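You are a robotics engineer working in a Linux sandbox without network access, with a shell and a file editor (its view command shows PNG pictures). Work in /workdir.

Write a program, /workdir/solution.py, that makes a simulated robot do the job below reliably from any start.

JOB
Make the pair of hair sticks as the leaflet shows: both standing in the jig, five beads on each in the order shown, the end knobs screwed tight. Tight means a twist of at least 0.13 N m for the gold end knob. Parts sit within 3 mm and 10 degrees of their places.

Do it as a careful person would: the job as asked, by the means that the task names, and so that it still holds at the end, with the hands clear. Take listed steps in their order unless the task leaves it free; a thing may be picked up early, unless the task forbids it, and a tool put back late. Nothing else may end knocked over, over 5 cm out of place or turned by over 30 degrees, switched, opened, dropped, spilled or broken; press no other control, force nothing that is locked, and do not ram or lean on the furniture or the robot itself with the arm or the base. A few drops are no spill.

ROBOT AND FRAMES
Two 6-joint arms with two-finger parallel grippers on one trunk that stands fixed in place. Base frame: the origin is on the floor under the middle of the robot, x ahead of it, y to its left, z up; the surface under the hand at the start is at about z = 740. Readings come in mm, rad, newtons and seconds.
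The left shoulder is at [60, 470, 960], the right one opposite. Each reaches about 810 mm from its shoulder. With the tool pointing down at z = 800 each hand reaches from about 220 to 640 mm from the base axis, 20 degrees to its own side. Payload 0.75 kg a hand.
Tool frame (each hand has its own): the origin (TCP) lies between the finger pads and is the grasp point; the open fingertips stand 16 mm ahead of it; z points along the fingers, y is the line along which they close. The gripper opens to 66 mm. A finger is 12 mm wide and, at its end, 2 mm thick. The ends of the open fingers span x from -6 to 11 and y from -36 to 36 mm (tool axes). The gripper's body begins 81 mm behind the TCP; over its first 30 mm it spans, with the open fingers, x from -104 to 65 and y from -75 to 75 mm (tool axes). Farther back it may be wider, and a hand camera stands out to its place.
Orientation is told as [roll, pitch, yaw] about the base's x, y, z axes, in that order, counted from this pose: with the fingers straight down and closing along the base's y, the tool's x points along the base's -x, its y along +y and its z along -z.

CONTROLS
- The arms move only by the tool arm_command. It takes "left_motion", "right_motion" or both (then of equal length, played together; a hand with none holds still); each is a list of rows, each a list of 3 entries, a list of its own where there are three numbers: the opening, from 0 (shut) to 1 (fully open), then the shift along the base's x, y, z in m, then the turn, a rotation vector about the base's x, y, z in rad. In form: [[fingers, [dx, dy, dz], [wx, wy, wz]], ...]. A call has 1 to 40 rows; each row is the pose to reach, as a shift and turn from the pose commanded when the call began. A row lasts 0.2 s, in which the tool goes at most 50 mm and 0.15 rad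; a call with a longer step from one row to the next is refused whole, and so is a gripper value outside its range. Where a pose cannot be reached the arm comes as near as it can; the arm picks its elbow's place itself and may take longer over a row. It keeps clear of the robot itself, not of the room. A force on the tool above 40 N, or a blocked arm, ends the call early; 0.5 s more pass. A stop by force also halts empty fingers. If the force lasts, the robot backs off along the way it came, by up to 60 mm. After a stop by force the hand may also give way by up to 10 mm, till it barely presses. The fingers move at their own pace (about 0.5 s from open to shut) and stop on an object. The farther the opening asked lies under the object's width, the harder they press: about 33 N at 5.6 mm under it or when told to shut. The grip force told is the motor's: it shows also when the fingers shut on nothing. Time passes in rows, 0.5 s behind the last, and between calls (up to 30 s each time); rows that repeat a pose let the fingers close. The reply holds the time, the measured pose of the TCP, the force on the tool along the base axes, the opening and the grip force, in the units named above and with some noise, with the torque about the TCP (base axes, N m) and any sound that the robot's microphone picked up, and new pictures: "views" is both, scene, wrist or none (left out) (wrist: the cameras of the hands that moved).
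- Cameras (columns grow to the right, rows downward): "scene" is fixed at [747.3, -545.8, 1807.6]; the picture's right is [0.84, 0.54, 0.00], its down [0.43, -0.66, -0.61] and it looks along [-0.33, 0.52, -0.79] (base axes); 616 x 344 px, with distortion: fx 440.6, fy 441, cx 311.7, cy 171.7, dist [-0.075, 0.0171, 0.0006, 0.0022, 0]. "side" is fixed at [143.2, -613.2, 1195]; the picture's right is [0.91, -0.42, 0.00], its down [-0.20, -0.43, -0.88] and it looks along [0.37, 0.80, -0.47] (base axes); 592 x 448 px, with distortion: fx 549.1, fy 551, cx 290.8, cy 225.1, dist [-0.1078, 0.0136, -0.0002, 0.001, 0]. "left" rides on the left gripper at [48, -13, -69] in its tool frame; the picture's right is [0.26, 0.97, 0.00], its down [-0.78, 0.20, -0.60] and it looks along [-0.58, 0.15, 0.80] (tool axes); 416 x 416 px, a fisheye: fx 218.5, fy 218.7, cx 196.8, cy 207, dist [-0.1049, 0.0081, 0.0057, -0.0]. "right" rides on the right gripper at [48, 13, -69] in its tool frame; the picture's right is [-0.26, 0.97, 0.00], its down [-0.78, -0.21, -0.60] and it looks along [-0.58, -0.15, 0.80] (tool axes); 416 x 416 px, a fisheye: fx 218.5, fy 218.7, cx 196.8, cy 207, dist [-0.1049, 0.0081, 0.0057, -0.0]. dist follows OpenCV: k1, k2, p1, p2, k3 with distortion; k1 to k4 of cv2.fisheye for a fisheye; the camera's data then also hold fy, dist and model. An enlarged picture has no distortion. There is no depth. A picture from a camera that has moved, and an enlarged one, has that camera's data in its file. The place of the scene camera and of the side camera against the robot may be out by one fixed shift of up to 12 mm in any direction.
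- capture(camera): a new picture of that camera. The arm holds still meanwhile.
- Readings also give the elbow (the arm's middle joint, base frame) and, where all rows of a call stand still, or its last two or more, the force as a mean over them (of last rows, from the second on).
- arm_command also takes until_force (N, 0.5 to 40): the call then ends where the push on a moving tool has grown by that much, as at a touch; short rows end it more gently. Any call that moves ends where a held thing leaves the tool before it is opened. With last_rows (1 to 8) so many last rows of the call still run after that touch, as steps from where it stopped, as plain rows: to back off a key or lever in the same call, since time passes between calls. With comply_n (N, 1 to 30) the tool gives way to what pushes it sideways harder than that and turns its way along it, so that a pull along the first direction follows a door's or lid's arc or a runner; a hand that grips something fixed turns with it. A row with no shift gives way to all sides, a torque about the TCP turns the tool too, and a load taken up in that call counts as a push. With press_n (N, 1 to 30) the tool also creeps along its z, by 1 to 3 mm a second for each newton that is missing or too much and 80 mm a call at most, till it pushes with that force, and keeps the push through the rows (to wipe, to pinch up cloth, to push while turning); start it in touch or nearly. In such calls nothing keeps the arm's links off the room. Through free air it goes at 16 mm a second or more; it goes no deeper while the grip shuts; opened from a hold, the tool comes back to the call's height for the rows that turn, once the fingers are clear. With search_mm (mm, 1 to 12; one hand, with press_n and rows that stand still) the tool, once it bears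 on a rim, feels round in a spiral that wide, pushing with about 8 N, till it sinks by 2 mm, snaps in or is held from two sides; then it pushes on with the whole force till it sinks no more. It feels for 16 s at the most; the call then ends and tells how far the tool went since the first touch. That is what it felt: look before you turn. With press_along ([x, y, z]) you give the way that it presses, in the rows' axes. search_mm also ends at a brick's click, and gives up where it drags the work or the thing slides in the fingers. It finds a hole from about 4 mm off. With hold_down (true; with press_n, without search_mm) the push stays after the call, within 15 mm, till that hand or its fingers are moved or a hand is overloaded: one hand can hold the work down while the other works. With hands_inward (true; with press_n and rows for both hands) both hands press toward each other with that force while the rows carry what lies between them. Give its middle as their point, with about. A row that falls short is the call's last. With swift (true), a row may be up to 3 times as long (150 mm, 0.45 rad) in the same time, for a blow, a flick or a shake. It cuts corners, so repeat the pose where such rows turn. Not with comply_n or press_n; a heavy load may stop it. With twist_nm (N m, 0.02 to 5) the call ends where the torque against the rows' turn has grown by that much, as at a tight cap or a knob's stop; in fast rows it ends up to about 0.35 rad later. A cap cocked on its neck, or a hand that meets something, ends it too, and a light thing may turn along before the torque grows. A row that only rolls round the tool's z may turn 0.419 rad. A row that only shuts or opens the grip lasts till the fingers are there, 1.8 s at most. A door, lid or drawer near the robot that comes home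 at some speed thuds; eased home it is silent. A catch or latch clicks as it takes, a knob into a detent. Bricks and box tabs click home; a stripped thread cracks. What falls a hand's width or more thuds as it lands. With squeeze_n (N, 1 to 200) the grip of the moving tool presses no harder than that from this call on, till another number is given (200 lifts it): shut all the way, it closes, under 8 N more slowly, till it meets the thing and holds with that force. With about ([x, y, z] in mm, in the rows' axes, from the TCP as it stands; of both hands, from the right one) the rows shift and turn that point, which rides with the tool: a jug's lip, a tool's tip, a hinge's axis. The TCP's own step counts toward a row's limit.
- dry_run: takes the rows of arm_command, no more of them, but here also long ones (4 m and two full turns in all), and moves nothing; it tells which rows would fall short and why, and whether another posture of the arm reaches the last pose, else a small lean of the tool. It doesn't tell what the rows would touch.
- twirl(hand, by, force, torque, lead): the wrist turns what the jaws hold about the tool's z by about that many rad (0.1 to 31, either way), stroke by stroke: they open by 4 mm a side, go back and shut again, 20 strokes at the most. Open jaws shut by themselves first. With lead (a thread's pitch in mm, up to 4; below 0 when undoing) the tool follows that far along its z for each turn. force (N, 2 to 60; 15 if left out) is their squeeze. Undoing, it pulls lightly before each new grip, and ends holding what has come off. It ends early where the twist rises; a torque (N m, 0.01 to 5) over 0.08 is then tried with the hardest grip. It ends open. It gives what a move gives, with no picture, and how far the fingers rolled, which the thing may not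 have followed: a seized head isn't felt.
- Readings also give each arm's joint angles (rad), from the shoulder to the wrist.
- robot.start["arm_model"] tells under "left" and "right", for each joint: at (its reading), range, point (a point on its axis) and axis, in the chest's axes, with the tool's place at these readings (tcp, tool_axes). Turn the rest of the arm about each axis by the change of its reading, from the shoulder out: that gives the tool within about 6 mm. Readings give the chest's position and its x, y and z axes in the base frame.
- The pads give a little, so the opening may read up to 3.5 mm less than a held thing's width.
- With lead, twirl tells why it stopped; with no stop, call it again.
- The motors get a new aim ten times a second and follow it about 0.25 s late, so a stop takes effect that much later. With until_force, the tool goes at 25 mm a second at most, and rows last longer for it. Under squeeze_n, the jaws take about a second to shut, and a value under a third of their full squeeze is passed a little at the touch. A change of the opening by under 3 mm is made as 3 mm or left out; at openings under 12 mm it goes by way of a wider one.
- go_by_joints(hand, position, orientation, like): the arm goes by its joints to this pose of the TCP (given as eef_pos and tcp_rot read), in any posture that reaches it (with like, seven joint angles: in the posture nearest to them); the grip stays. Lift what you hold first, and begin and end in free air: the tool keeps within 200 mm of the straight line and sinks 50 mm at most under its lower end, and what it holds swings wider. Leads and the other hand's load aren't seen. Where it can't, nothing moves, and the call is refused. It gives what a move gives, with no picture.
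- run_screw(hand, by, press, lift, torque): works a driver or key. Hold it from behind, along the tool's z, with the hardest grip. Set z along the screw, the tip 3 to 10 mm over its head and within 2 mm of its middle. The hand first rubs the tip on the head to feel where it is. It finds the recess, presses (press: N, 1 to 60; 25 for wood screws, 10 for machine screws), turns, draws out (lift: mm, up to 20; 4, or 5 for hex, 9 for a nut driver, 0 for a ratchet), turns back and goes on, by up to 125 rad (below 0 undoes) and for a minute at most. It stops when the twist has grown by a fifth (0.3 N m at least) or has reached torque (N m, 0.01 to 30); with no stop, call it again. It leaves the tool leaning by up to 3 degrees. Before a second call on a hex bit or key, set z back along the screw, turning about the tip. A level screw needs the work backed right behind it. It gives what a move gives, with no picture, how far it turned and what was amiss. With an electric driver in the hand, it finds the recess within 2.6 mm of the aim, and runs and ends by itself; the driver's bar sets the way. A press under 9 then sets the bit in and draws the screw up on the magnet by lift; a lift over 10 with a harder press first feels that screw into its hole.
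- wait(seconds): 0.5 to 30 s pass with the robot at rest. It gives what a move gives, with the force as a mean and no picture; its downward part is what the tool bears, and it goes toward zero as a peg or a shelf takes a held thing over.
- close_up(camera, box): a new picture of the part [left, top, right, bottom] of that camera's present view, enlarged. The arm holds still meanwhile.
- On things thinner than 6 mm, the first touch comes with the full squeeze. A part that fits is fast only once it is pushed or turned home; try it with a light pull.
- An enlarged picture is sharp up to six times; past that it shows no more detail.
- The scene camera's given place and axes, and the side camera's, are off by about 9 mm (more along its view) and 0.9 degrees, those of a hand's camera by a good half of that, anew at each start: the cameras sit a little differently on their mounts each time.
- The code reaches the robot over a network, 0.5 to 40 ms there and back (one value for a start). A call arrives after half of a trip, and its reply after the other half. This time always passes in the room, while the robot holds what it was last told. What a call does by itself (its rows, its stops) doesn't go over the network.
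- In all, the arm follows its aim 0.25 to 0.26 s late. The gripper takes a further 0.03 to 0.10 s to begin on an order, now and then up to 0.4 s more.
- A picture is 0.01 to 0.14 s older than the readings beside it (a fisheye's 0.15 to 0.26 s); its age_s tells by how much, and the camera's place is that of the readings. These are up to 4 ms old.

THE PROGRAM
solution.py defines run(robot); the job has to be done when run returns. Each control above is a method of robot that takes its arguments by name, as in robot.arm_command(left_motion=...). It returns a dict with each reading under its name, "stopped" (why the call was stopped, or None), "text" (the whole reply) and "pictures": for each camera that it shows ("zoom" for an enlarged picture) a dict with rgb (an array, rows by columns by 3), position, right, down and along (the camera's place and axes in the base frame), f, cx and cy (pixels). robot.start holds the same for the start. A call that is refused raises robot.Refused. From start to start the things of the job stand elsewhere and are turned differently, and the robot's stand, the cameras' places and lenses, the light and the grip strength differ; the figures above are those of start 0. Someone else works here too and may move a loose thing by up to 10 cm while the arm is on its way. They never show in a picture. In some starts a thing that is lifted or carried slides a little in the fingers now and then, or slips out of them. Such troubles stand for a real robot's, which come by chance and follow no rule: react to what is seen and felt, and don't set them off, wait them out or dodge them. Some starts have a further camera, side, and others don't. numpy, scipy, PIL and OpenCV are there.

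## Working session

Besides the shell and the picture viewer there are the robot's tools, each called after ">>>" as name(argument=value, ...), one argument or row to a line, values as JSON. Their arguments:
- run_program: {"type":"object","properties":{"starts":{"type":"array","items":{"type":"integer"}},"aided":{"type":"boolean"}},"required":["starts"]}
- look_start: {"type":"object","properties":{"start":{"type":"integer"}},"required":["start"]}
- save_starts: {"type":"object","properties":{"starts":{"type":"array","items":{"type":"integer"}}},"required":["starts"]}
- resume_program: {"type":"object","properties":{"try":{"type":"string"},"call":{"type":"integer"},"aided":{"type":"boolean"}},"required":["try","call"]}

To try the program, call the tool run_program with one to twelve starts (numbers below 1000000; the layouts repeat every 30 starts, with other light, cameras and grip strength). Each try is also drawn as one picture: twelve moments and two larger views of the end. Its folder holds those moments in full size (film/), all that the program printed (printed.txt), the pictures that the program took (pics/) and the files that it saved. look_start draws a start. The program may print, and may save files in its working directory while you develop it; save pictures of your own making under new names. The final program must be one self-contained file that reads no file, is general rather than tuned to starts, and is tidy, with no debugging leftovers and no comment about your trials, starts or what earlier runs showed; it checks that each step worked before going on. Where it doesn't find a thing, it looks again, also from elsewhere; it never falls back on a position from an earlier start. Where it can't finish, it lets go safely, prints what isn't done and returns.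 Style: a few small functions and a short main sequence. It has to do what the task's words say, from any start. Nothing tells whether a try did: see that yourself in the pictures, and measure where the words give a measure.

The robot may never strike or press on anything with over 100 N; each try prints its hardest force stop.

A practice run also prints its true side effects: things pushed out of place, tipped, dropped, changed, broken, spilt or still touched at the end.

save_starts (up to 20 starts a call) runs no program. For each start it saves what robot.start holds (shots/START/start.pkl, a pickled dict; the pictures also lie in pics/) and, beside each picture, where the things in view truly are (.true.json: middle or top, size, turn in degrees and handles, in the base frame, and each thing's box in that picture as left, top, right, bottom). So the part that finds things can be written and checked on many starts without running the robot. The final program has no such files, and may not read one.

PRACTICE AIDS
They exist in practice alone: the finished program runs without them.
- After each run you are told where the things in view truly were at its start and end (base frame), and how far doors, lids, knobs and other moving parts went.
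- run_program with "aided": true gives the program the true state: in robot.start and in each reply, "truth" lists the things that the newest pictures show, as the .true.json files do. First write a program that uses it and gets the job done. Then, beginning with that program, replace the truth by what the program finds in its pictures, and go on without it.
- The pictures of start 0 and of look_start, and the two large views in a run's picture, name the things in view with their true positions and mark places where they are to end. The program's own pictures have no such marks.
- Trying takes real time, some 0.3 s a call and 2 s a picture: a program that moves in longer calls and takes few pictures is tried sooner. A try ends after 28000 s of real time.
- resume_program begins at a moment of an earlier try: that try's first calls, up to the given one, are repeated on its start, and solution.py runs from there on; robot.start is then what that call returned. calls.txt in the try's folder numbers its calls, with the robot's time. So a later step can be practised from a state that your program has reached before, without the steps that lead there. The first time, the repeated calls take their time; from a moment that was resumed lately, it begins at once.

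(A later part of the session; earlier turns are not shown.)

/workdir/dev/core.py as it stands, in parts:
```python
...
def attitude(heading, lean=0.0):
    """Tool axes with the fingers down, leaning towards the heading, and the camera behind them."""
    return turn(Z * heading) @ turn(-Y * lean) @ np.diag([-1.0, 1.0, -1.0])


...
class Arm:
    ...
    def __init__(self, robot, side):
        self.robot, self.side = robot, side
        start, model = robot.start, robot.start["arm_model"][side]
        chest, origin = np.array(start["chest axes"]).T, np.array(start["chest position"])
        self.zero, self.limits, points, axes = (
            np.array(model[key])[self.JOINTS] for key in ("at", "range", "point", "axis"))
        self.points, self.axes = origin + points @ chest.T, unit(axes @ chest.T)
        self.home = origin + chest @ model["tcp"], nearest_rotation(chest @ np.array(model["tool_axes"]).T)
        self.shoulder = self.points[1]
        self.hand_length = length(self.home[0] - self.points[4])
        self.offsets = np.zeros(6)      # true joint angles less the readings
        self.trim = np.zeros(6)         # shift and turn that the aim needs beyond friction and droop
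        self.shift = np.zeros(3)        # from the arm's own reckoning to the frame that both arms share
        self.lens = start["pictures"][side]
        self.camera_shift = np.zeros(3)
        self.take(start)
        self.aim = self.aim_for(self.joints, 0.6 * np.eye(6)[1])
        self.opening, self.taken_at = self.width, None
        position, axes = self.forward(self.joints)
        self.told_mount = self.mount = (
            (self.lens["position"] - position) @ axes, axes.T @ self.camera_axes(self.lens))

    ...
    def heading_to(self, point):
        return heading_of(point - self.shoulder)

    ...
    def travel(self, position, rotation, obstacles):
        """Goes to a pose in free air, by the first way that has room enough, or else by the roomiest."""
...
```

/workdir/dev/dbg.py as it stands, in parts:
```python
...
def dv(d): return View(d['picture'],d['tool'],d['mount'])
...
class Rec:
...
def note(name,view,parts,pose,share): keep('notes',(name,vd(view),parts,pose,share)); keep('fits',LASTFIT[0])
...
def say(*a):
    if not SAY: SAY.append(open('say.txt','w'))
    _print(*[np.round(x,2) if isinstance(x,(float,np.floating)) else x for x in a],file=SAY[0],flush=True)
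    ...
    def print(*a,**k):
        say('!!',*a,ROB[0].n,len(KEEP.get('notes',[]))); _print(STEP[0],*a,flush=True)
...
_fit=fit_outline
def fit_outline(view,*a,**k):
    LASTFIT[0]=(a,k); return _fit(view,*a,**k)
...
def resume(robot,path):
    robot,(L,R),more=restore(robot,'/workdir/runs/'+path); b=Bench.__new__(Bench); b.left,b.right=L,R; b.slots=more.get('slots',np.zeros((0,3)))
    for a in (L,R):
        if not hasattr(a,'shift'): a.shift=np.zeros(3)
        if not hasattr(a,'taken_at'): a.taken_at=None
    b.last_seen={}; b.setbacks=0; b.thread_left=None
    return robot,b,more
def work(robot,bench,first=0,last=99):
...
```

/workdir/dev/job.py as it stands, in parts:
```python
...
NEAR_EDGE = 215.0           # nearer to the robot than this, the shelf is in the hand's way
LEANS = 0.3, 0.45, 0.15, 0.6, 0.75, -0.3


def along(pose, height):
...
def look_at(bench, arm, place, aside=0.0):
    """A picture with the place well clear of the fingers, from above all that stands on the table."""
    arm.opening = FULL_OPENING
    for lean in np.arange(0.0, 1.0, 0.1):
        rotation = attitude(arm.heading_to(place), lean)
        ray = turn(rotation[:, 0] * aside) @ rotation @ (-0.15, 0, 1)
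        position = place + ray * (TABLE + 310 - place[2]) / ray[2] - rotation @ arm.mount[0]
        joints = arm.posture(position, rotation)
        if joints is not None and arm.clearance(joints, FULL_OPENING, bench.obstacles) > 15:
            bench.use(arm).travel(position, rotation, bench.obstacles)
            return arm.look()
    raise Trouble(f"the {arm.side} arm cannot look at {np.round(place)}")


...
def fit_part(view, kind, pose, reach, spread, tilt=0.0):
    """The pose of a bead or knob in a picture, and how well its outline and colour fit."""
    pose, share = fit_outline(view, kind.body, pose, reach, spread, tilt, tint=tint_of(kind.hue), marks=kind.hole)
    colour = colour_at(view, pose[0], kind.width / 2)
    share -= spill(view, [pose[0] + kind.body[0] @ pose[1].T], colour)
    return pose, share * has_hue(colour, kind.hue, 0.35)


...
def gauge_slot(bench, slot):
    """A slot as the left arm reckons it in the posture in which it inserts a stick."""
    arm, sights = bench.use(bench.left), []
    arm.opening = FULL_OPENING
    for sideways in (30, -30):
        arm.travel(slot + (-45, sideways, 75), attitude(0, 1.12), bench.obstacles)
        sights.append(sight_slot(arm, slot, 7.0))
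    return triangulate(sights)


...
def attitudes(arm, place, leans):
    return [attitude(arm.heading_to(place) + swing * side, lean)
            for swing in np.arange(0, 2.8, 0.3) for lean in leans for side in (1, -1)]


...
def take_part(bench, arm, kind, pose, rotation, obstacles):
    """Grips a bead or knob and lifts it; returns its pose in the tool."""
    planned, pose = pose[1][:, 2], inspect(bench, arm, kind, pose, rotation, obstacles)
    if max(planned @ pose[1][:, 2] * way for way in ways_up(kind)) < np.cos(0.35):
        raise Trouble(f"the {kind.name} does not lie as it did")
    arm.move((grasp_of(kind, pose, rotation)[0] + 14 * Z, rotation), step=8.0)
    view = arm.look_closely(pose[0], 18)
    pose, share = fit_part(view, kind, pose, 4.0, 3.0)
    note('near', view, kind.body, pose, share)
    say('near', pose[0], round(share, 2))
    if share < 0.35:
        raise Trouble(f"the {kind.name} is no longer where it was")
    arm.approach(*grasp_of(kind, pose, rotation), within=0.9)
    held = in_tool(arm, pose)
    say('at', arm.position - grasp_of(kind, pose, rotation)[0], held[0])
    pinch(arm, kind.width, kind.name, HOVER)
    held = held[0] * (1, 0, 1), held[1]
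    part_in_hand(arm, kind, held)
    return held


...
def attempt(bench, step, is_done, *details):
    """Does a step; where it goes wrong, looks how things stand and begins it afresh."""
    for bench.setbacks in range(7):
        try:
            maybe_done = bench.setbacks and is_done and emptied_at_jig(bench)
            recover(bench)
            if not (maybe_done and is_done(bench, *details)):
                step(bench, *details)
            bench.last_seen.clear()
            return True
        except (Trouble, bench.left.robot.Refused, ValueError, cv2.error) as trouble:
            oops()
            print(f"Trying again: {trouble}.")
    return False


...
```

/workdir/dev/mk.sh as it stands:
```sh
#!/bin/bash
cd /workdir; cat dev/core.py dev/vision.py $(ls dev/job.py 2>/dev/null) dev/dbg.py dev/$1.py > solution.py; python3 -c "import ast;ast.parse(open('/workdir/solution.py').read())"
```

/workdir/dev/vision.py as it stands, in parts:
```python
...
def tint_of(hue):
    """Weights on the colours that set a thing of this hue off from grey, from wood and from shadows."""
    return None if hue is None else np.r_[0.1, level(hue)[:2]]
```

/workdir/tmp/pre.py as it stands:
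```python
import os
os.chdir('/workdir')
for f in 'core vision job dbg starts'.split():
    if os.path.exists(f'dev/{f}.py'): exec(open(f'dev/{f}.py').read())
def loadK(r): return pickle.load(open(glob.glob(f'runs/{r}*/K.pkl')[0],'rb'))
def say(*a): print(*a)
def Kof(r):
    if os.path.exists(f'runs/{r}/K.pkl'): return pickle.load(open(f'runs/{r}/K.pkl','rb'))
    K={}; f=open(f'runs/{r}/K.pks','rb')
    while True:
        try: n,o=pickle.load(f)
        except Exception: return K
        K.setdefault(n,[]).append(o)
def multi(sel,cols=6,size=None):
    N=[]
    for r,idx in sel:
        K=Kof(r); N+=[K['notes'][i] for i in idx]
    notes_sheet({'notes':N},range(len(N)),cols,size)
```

>>> resume_program(
  try="044_start114",
  call=287,
)

```text
start 114: the program ran to its end; ended at 1188 s after 234 calls; force stops 0; side effects: none; picture: runs/059_start114/film.png
truly, at the start (base frame, mm): brown hair stick middle [288.0, 352.0, 764.0], turned 0.0 degrees; gold spacer bead middle [325.0, -155.0, 748.0], turned -71.0 degrees; pink barrel bead middle [249.0, -84.0, 751.0], turned -71.0 degrees; white pearl bead middle [387.0, -183.0, 752.0], turned -71.0 degrees; teal faceted bead middle [311.0, -111.0, 751.0], turned -71.0 degrees; purple drum bead middle [293.0, -214.0, 749.0], turned -71.0 degrees; brown hair stick middle [336.0, 352.0, 764.0], turned 0.0 degrees; gold spacer bead middle [344.0, -52.0, 748.0], turned -71.0 degrees; pink barrel bead middle [340.0, -199.0, 751.0], turned -71.0 degrees; white pearl bead middle [263.0, -127.0, 752.0], turned -71.0 degrees; teal faceted bead middle [278.0, -171.0, 751.0], turned -71.0 degrees; purple drum bead middle [358.0, -95.0, 749.0], turned -71.0 degrees; gold end knob middle [442.0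, 374.0, 757.0], turned -90.0 degrees; gold end knob middle [441.0, 322.0, 757.0], turned -90.0 degrees; orange barrel bead middle [296.0, -68.0, 751.0], turned -71.0 degrees; bead tray middle [318.0, -133.0, 744.0], turned -71.0 degrees
truly, at the end (base frame, mm): brown hair stick middle [372.0, 170.0, 841.0], turned 90.0 degrees; pink barrel bead middle [372.0, 89.0, 883.0], turned 20.0 degrees; white pearl bead middle [373.0, 90.0, 898.0], turned 21.0 degrees; teal faceted bead middle [311.0, -111.0, 751.0], turned -71.0 degrees; purple drum bead middle [293.0, -214.0, 749.0], turned -71.0 degrees; brown hair stick middle [372.0, 90.0, 841.0], turned 90.0 degrees; gold spacer bead middle [372.0, 170.0, 871.0], turned -38.0 degrees; pink barrel bead middle [372.0, 170.0, 883.0], turned 100.0 degrees; white pearl bead middle [263.0, -127.0, 752.0], turned -71.0 degrees; teal faceted bead middle [278.0, -171.0, 751.0], turned -71.0 degrees; purple drum bead middle [358.0, -95.0, 749.0], turned -71.0 degrees; gold end knob middle [442.0, 374.0, 757.0], turned -90.0 degrees; gold end knob middle [441.0, 322.0, 757.0], turned -90.0 degrees; bead tray middle [318.0, -133.0, 744.0], turned -71.0 degrees; orange barrel bead middle [296.0, -68.0, 751.0], turned -71.0 degrees; green faceted bead middle [373.0, -139.0, 751.0], turned -71.0 degrees
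7 Trying again: the pink bead is not where it was thought to be.
8 Trying again: the white bead is no longer where it was.
9 Trying again: the white bead is no longer where it was.
9 Trying again: the white bead is no longer where it was.
9 Trying again: the white bead is no longer where it was.
9 Trying again: the white bead is no longer where it was.
9 Trying again: the white bead is no longer where it was.
9 Trying again: the white bead is no longer where it was.
9 Trying again: the white bead is no longer where it was.
9 FAILED threading the left white bead
```

```bash
cd /workdir; cat runs/059_start114/say.txt | cut -c1-150; cat > tmp/t42.py <<'EOF'
exec(open('/workdir/tmp/pre.py').read())
K=Kof('059_start114'); N=K['notes']
idx=[i for i,n in enumerate(N) if n[0]=='near' or n[0]=='white bead']
print(idx); multi([('059_start114',idx[:24])],6)
EOF
python3 tmp/t42.py
```

```text
=== 7 threading the left pink bead 0 287 0
seen pink bead [ 348.16 -196.8   750.5 ] 0.0 0.0 [ 1.04 -0.05]
seen pink bead [ 348.24 -196.69  750.51] 0.0 0.0 [ 1.02 -0.05]
near [ 347.65 -197.19  751.09] 0.86
at [-0.08 -0.42  0.03] [ 0.84  0.21 12.11]
held [ 0.84  0.   12.11] [ 0.9   0.46 12.08] [-0.02  0.01  1.  ] 0.81 16.4
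put [ 1.11  1.29 -1.27] [ 0.3  2.3 -0.9]
seen pink bead [275.77 109.64 744.65] 0.0 0.0 [1.05 0.  ]
seen pink bead [276.06 107.35 748.08] 0.0 0.0 [-0. -0.]
!! Trying again: the pink bead is not where it was thought to be. 316 7
seen pink bead [209.87  77.72 744.86] 0.0 0.0 [0.93 0.  ]
seen pink bead [209.28  77.77 744.26] 0.0 0.0 [0.95 0.  ]
near [208.89  77.45 744.2 ] 0.77
at [ 0.75 -0.01  0.46] [ 1.27 -0.12 12.94]
held [ 1.27 -0.   12.94] [ 1.25  1.13 12.46] [ 0.02 -0.01  1.  ] 0.71 16.0
tip [377.9  170.51 933.24] [ 1.98 -1.09 -2.45] 3 [0.19, 0.21, 0.38]
held [ 1.27 -0.   12.94] [ 1.57  0.75 12.64] [0.02 0.01 1.  ] 0.75 16.0
ease [0. 0. 0.] [-1.16  0.32 -0.43] [-0.3  0.  -0.1] 16.0
down [ -0.43   0.56 -45.11] [-0.7  0.3 -0.9] 16.0
on pin [-0.99  0.97  1.95] 0.82 [5.17 0.66 0.27]
=== 8 threading the right white bead 770.6 350 18
seen white bead [ 269.96 -126.3   752.55] 0.0 0.0 [1.1]
seen white bead [ 268.61 -126.44  750.19] 0.0 0.0 [0.86]
near [ 268.37 -126.86  749.84] 0.35
!! Trying again: the white bead is no longer where it was. 365 23
seen white bead [ 394.95 -181.06  752.44] 0.0 0.0 [1.08]
seen white bead [ 394.81 -180.8   752.34] 0.0 0.0 [1.09]
near [ 394.98 -181.06  752.41] 0.92
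at [-0.07 -0.64 -0.13] [ 0.67  0.47 11.22]
held [ 0.67  0.   11.22] [ 0.55  0.29 11.39] [0.   0.01 1.  ] 0.82 17.6
put [ 0.92  1.86 -0.82] [ 0.6  2.1 -0.4]
seen white bead [275.04 131.97 745.64] 0.0 0.0 [1.11]
seen white bead [275.83 133.14 746.09] 0.0 0.0 [0.81]
near [275.87 132.47 745.66] 0.42
at [ 0.26  0.26 -0.34] [ 0.82 -0.25 10.97]
held [ 0.82 -0.   10.97] [ 1.15  0.89 11.08] [ 0.01 -0.02  1.  ] 0.8 17.6
tip [377.02  91.74 936.37] [ 0.72 -0.99 -1.08] 3 [0.12, 0.12, 0.22]
held [ 0.82 -0.   10.97] [ 1.71  1.09 11.85] [ 0.02 -0.01  1.  ] 0.68 17.6
ease [0. 0. 0.] [-0.06  0.65  0.18] [-1.1  0.4 -1. ] 17.6
down [  0.32   0.32 -44.85] [ 0.3  0.3 -1.2] 17.6
on pin [0.31 0.12 0.01] 0.82 [ 5.56  0.04 -0.06]
=== 9 threading the left white bead 933.6 423 38
seen white bead [ 269.84 -126.35  752.79] 0.0 0.0 [1.1]
seen white bead [ 268.54 -126.39  750.12] 0.0 0.0 [0.89]
near [ 268.58 -127.86  750.99] 0.33
!! Trying again: the white bead is no longer where it was. 437 42
seen white bead [ 270.   -126.3   752.81] 0.0 0.0 [1.1]
seen white bead [ 268.71 -126.69  750.1 ] 0.0 0.0 [0.83]
near [ 268.17 -127.1   749.72] 0.34
!! Trying again: the white bead is no longer where it was. 451 46
seen white bead [ 269.85 -126.44  752.98] 0.0 0.0 [1.1]
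seen white bead [ 268.6  -126.31  750.52] 0.0 0.0 [0.86]
near [ 268.   -127.02  749.76] 0.32
!! Trying again: the white bead is no longer where it was. 465 50
seen white bead [ 269.7  -126.4   752.47] 0.0 0.0 [1.11]
seen white bead [ 268.59 -126.48  750.2 ] 0.0 0.0 [0.89]
near [ 268.06 -127.25  749.71] 0.29
!! Trying again: the white bead is no longer where it was. 479 54
seen white bead [ 269.98 -126.31  752.84] 0.0 0.0 [1.1]
seen white bead [ 268.5  -126.34  750.22] 0.0 0.0 [0.88]
near [ 268.89 -127.35  749.64] 0.3
!! Trying again: the white bead is no longer where it was. 493 58
seen white bead [ 269.96 -126.37  753.06] 0.0 0.0 [1.09]
seen white bead [ 268.43 -126.57  750.03] 0.0 0.0 [0.88]
near [ 268.37 -127.44  749.62] 0.3
!! Trying again: the white bead is no longer where it was. 507 62
seen white bead [ 269.93 -126.52  752.6 ] 0.0 0.0 [1.1]
seen white bead [ 268.73 -126.36  750.2 ] 0.0 0.0 [0.89]
near [ 268.3  -127.02  749.68] 0.34
!! Trying again: the white bead is no longer where it was. 521 66
!! FAILED threading the left white bead 521 66
cpu 30.03
[3, 11, 20, 21, 22, 25, 26, 27, 29, 30, 31, 39, 40, 41, 43, 44, 45, 47, 48, 49, 51, 52, 53, 55, 56, 57, 59, 60, 61, 63, 64, 65]
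```

View /workdir/tmp/m.png

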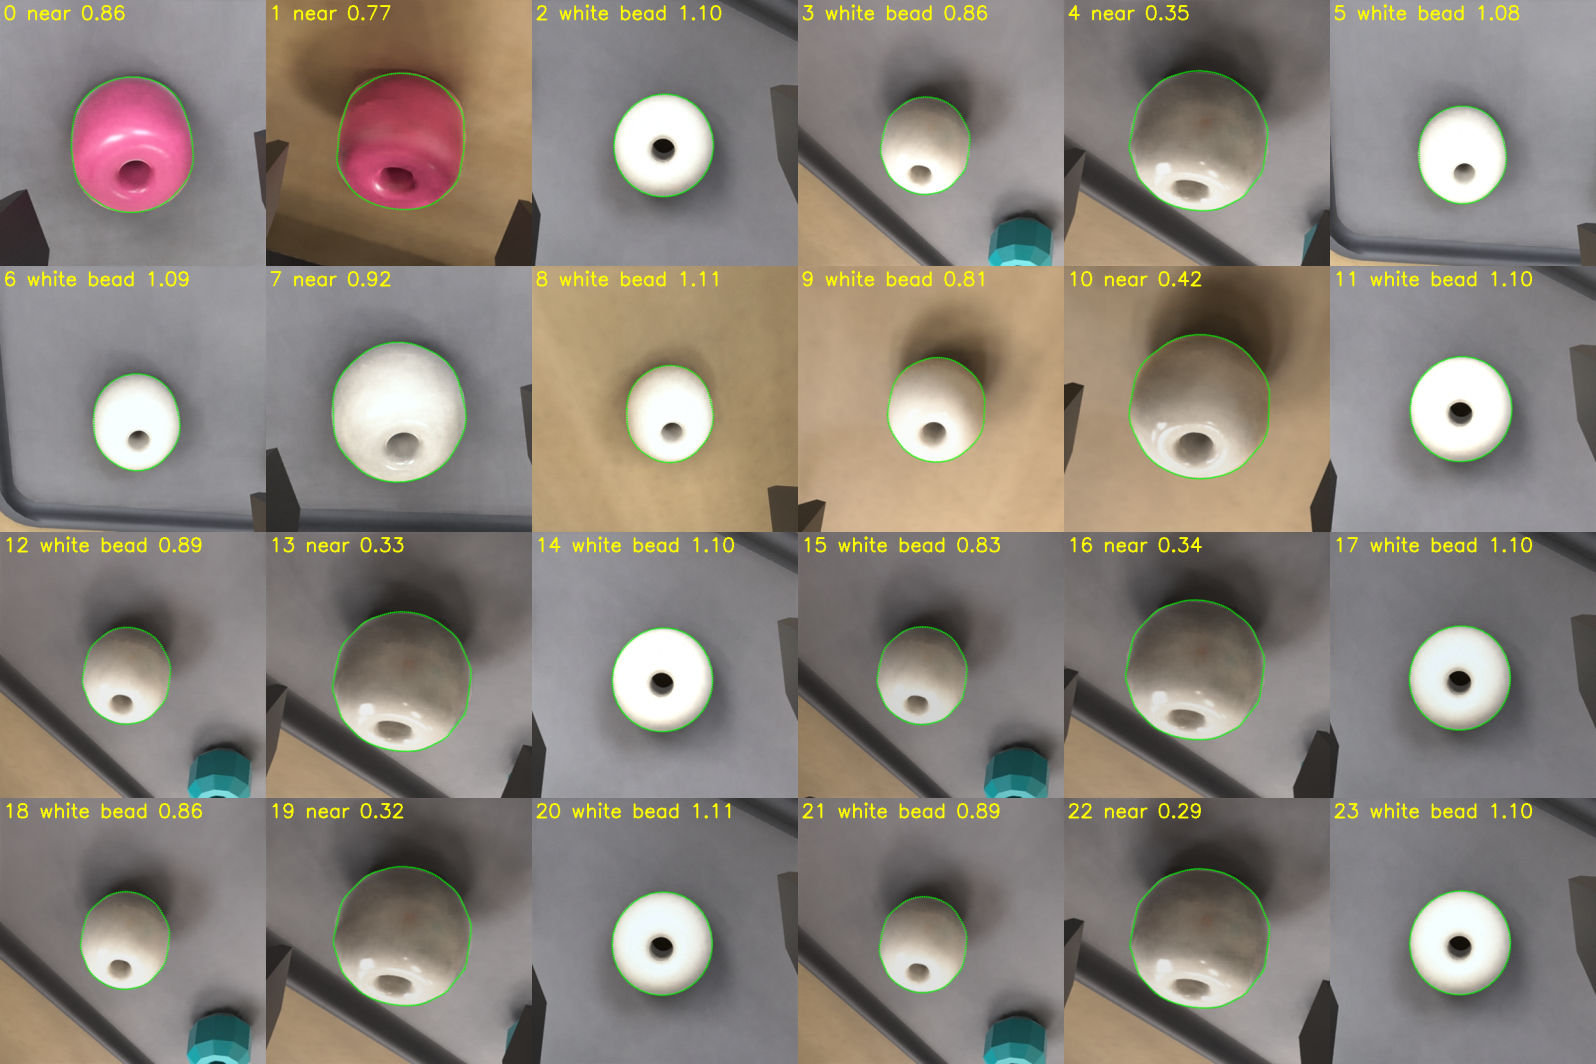

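```bash
cd /workdir; cat > tmp/t43.py <<'EOF'
exec(open('/workdir/tmp/pre.py').read())
import sys
from multiprocessing import Pool
def job(r):
    K=Kof(r); out=[]
    for i,(n,f) in enumerate(zip(K['notes'],K['fits'])):
        if n[0]=='near':
            v=dv(n[1]); a,k=f
            pose,sh=_fit(v,*a,**k)
            # absent: aim beside the bead
            a2=list(a); a2[1]=(a[1][0]+v.axes[:,0]*22,a[1][1])
            try: s2=_fit(v,*a2,**k)[1]
            except Exception: s2=0
            out.append((r,i,round(n[4],2),round(sh,2),round(s2,2),k.get('tint') is None))
    return out
rs=[os.path.basename(p) for p in sorted(glob.glob('runs/04[34]_*'))]+['059_start114']
with Pool(4) as P: R=sum(P.map(job,rs),[])
A=np.array([r[2:5] for r in R]); print(len(A)); print(np.percentile(A,[0,1,5,50,95,99,100],axis=0))
for r in sorted(R,key=lambda r:r[3])[:12]: print(r)
for r in sorted(R,key=lambda r:r[2])[:14]: print(r)
EOF
nproc; time python3 tmp/t43.py
```

```text
2
356
[[0.29 0.66 0.  ]
 [0.33 0.76 0.  ]
 [0.49 0.79 0.  ]
 [0.85 0.86 0.  ]
 [0.91 0.91 0.22]
 [0.92 0.92 0.27]
 [0.93 0.93 0.3 ]]
('043_start92', 139, np.float64(0.66), 0.66, 0.0, False)
('043_start96', 85, np.float64(0.67), 0.67, 0.0, False)
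('044_start123', 193, np.float64(0.74), 0.74, 0.06, False)
('043_start103', 189, np.float64(0.75), 0.75, 0.12, False)
('044_start113', 132, np.float64(0.76), 0.76, 0.07, False)
('043_start92', 134, np.float64(0.77), 0.77, 0.0, False)
('043_start92', 153, np.float64(0.77), 0.77, 0.0, False)
('059_start114', 11, np.float64(0.77), 0.77, 0.0, False)
('044_start105', 104, 0.38, 0.78, 0.18, True)
('044_start107', 90, np.float64(0.78), 0.78, 0.0, False)
('044_start111', 95, np.float64(0.78), 0.78, 0.0, False)
('044_start123', 93, np.float64(0.78), 0.78, 0.0, False)
('059_start114', 53, 0.29, 0.78, 0.21, True)
('059_start114', 57, 0.3, 0.79, 0.19, True)
('059_start114', 61, 0.3, 0.78, 0.22, True)
('059_start114', 49, 0.32, 0.78, 0.22, True)
('059_start114', 41, 0.33, 0.79, 0.23, True)
('059_start114', 45, 0.34, 0.8, 0.22, True)
('059_start114', 65, 0.34, 0.79, 0.22, True)
('059_start114', 22, 0.35, 0.79, 0.22, True)
('044_start105', 104, 0.38, 0.78, 0.18, True)
('043_start97', 120, 0.42, 0.83, 0.0, True)
('059_start114', 31, 0.42, 0.86, 0.22, True)
('043_start93', 108, 0.45, 0.82, 0.22, True)
('044_start113', 107, 0.45, 0.83, 0.26, True)
('043_start93', 123, 0.46, 0.83, 0.25, True)
real	0m29.589s
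user	0m46.738s
sys	0m5.215s
```

```bash
cd /workdir; python3 - <<'EOF'
p='/workdir/dev/job.py'; s=open(p).read()
def rep(a,b):
    global s
    assert s.count(a)==1,(s.count(a),a); s=s.replace(a,b)
rep('''    pose, share = fit_part(view, kind, pose, 4.0, 3.0)
    note('near', view, kind.body, pose, share)
    say('near', pose[0], round(share, 2))
    if share < 0.35:''','''    pose, share = fit_outline(view, kind.body, pose, 4.0, 3.0, tint=tint_of(kind.hue), marks=kind.hole)
    note('near', view, kind.body, pose, share)
    say('near', pose[0], round(share, 2))
    if share < 0.5:''')
rep('''    return [attitude(arm.heading_to(place) + swing * side, lean)''','''    return [attitude(arm.heading_to(place) + arm.slant + swing * side, lean)''')
rep('''        rotation = attitude(arm.heading_to(place), lean)
        ray =''','''        rotation = attitude(arm.heading_to(place) + arm.slant / 2, lean)
        ray =''')
rep('''    for bench.setbacks in range(7):
        try:''','''    for bench.setbacks, slant in enumerate(SLANTS):
        bench.left.slant = bench.right.slant = slant
        try:''')
rep('''LEANS = 0.3, 0.45, 0.15, 0.6, 0.75, -0.3
''','''LEANS = 0.3, 0.45, 0.15, 0.6, 0.75, -0.3
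SLANTS = 0.0, 0.0, 0.5, -0.5, 1.0, -1.0, 0.25, -0.25     # one for each attempt at a step
''')
rep('''    for sideways in (30, -30):
        arm.travel(slot + (-45, sideways, 75)''','''    for sideways in (30, -30):
        arm.travel(slot + (-45, sideways + 12 * arm.slant, 75)''')
open(p,'w').write(s)
p='/workdir/dev/core.py'; s=open(p).read()
rep('''        self.lens = start["pictures"][side]
''','''        self.slant = 0.0                # how far the hand is turned from its usual heading, to see things anew
        self.lens = start["pictures"][side]
''')
open(p,'w').write(s)
p='/workdir/dev/dbg.py'; s=open(p).read()
rep("        if not hasattr(a,'taken_at'): a.taken_at=None\n","        if not hasattr(a,'taken_at'): a.taken_at=None\n        a.slant=0.0\n")
open(p,'w').write(s)
EOF
grep -n "fit_part" dev/job.py; dev/mk.sh w
```

```text
243:def fit_part(view, kind, pose, reach, spread, tilt=0.0):
255:        pose, share = fit_part(view, kind, (middle, axes), reach, np.array([reach, reach, 4.0]), tilt)
```

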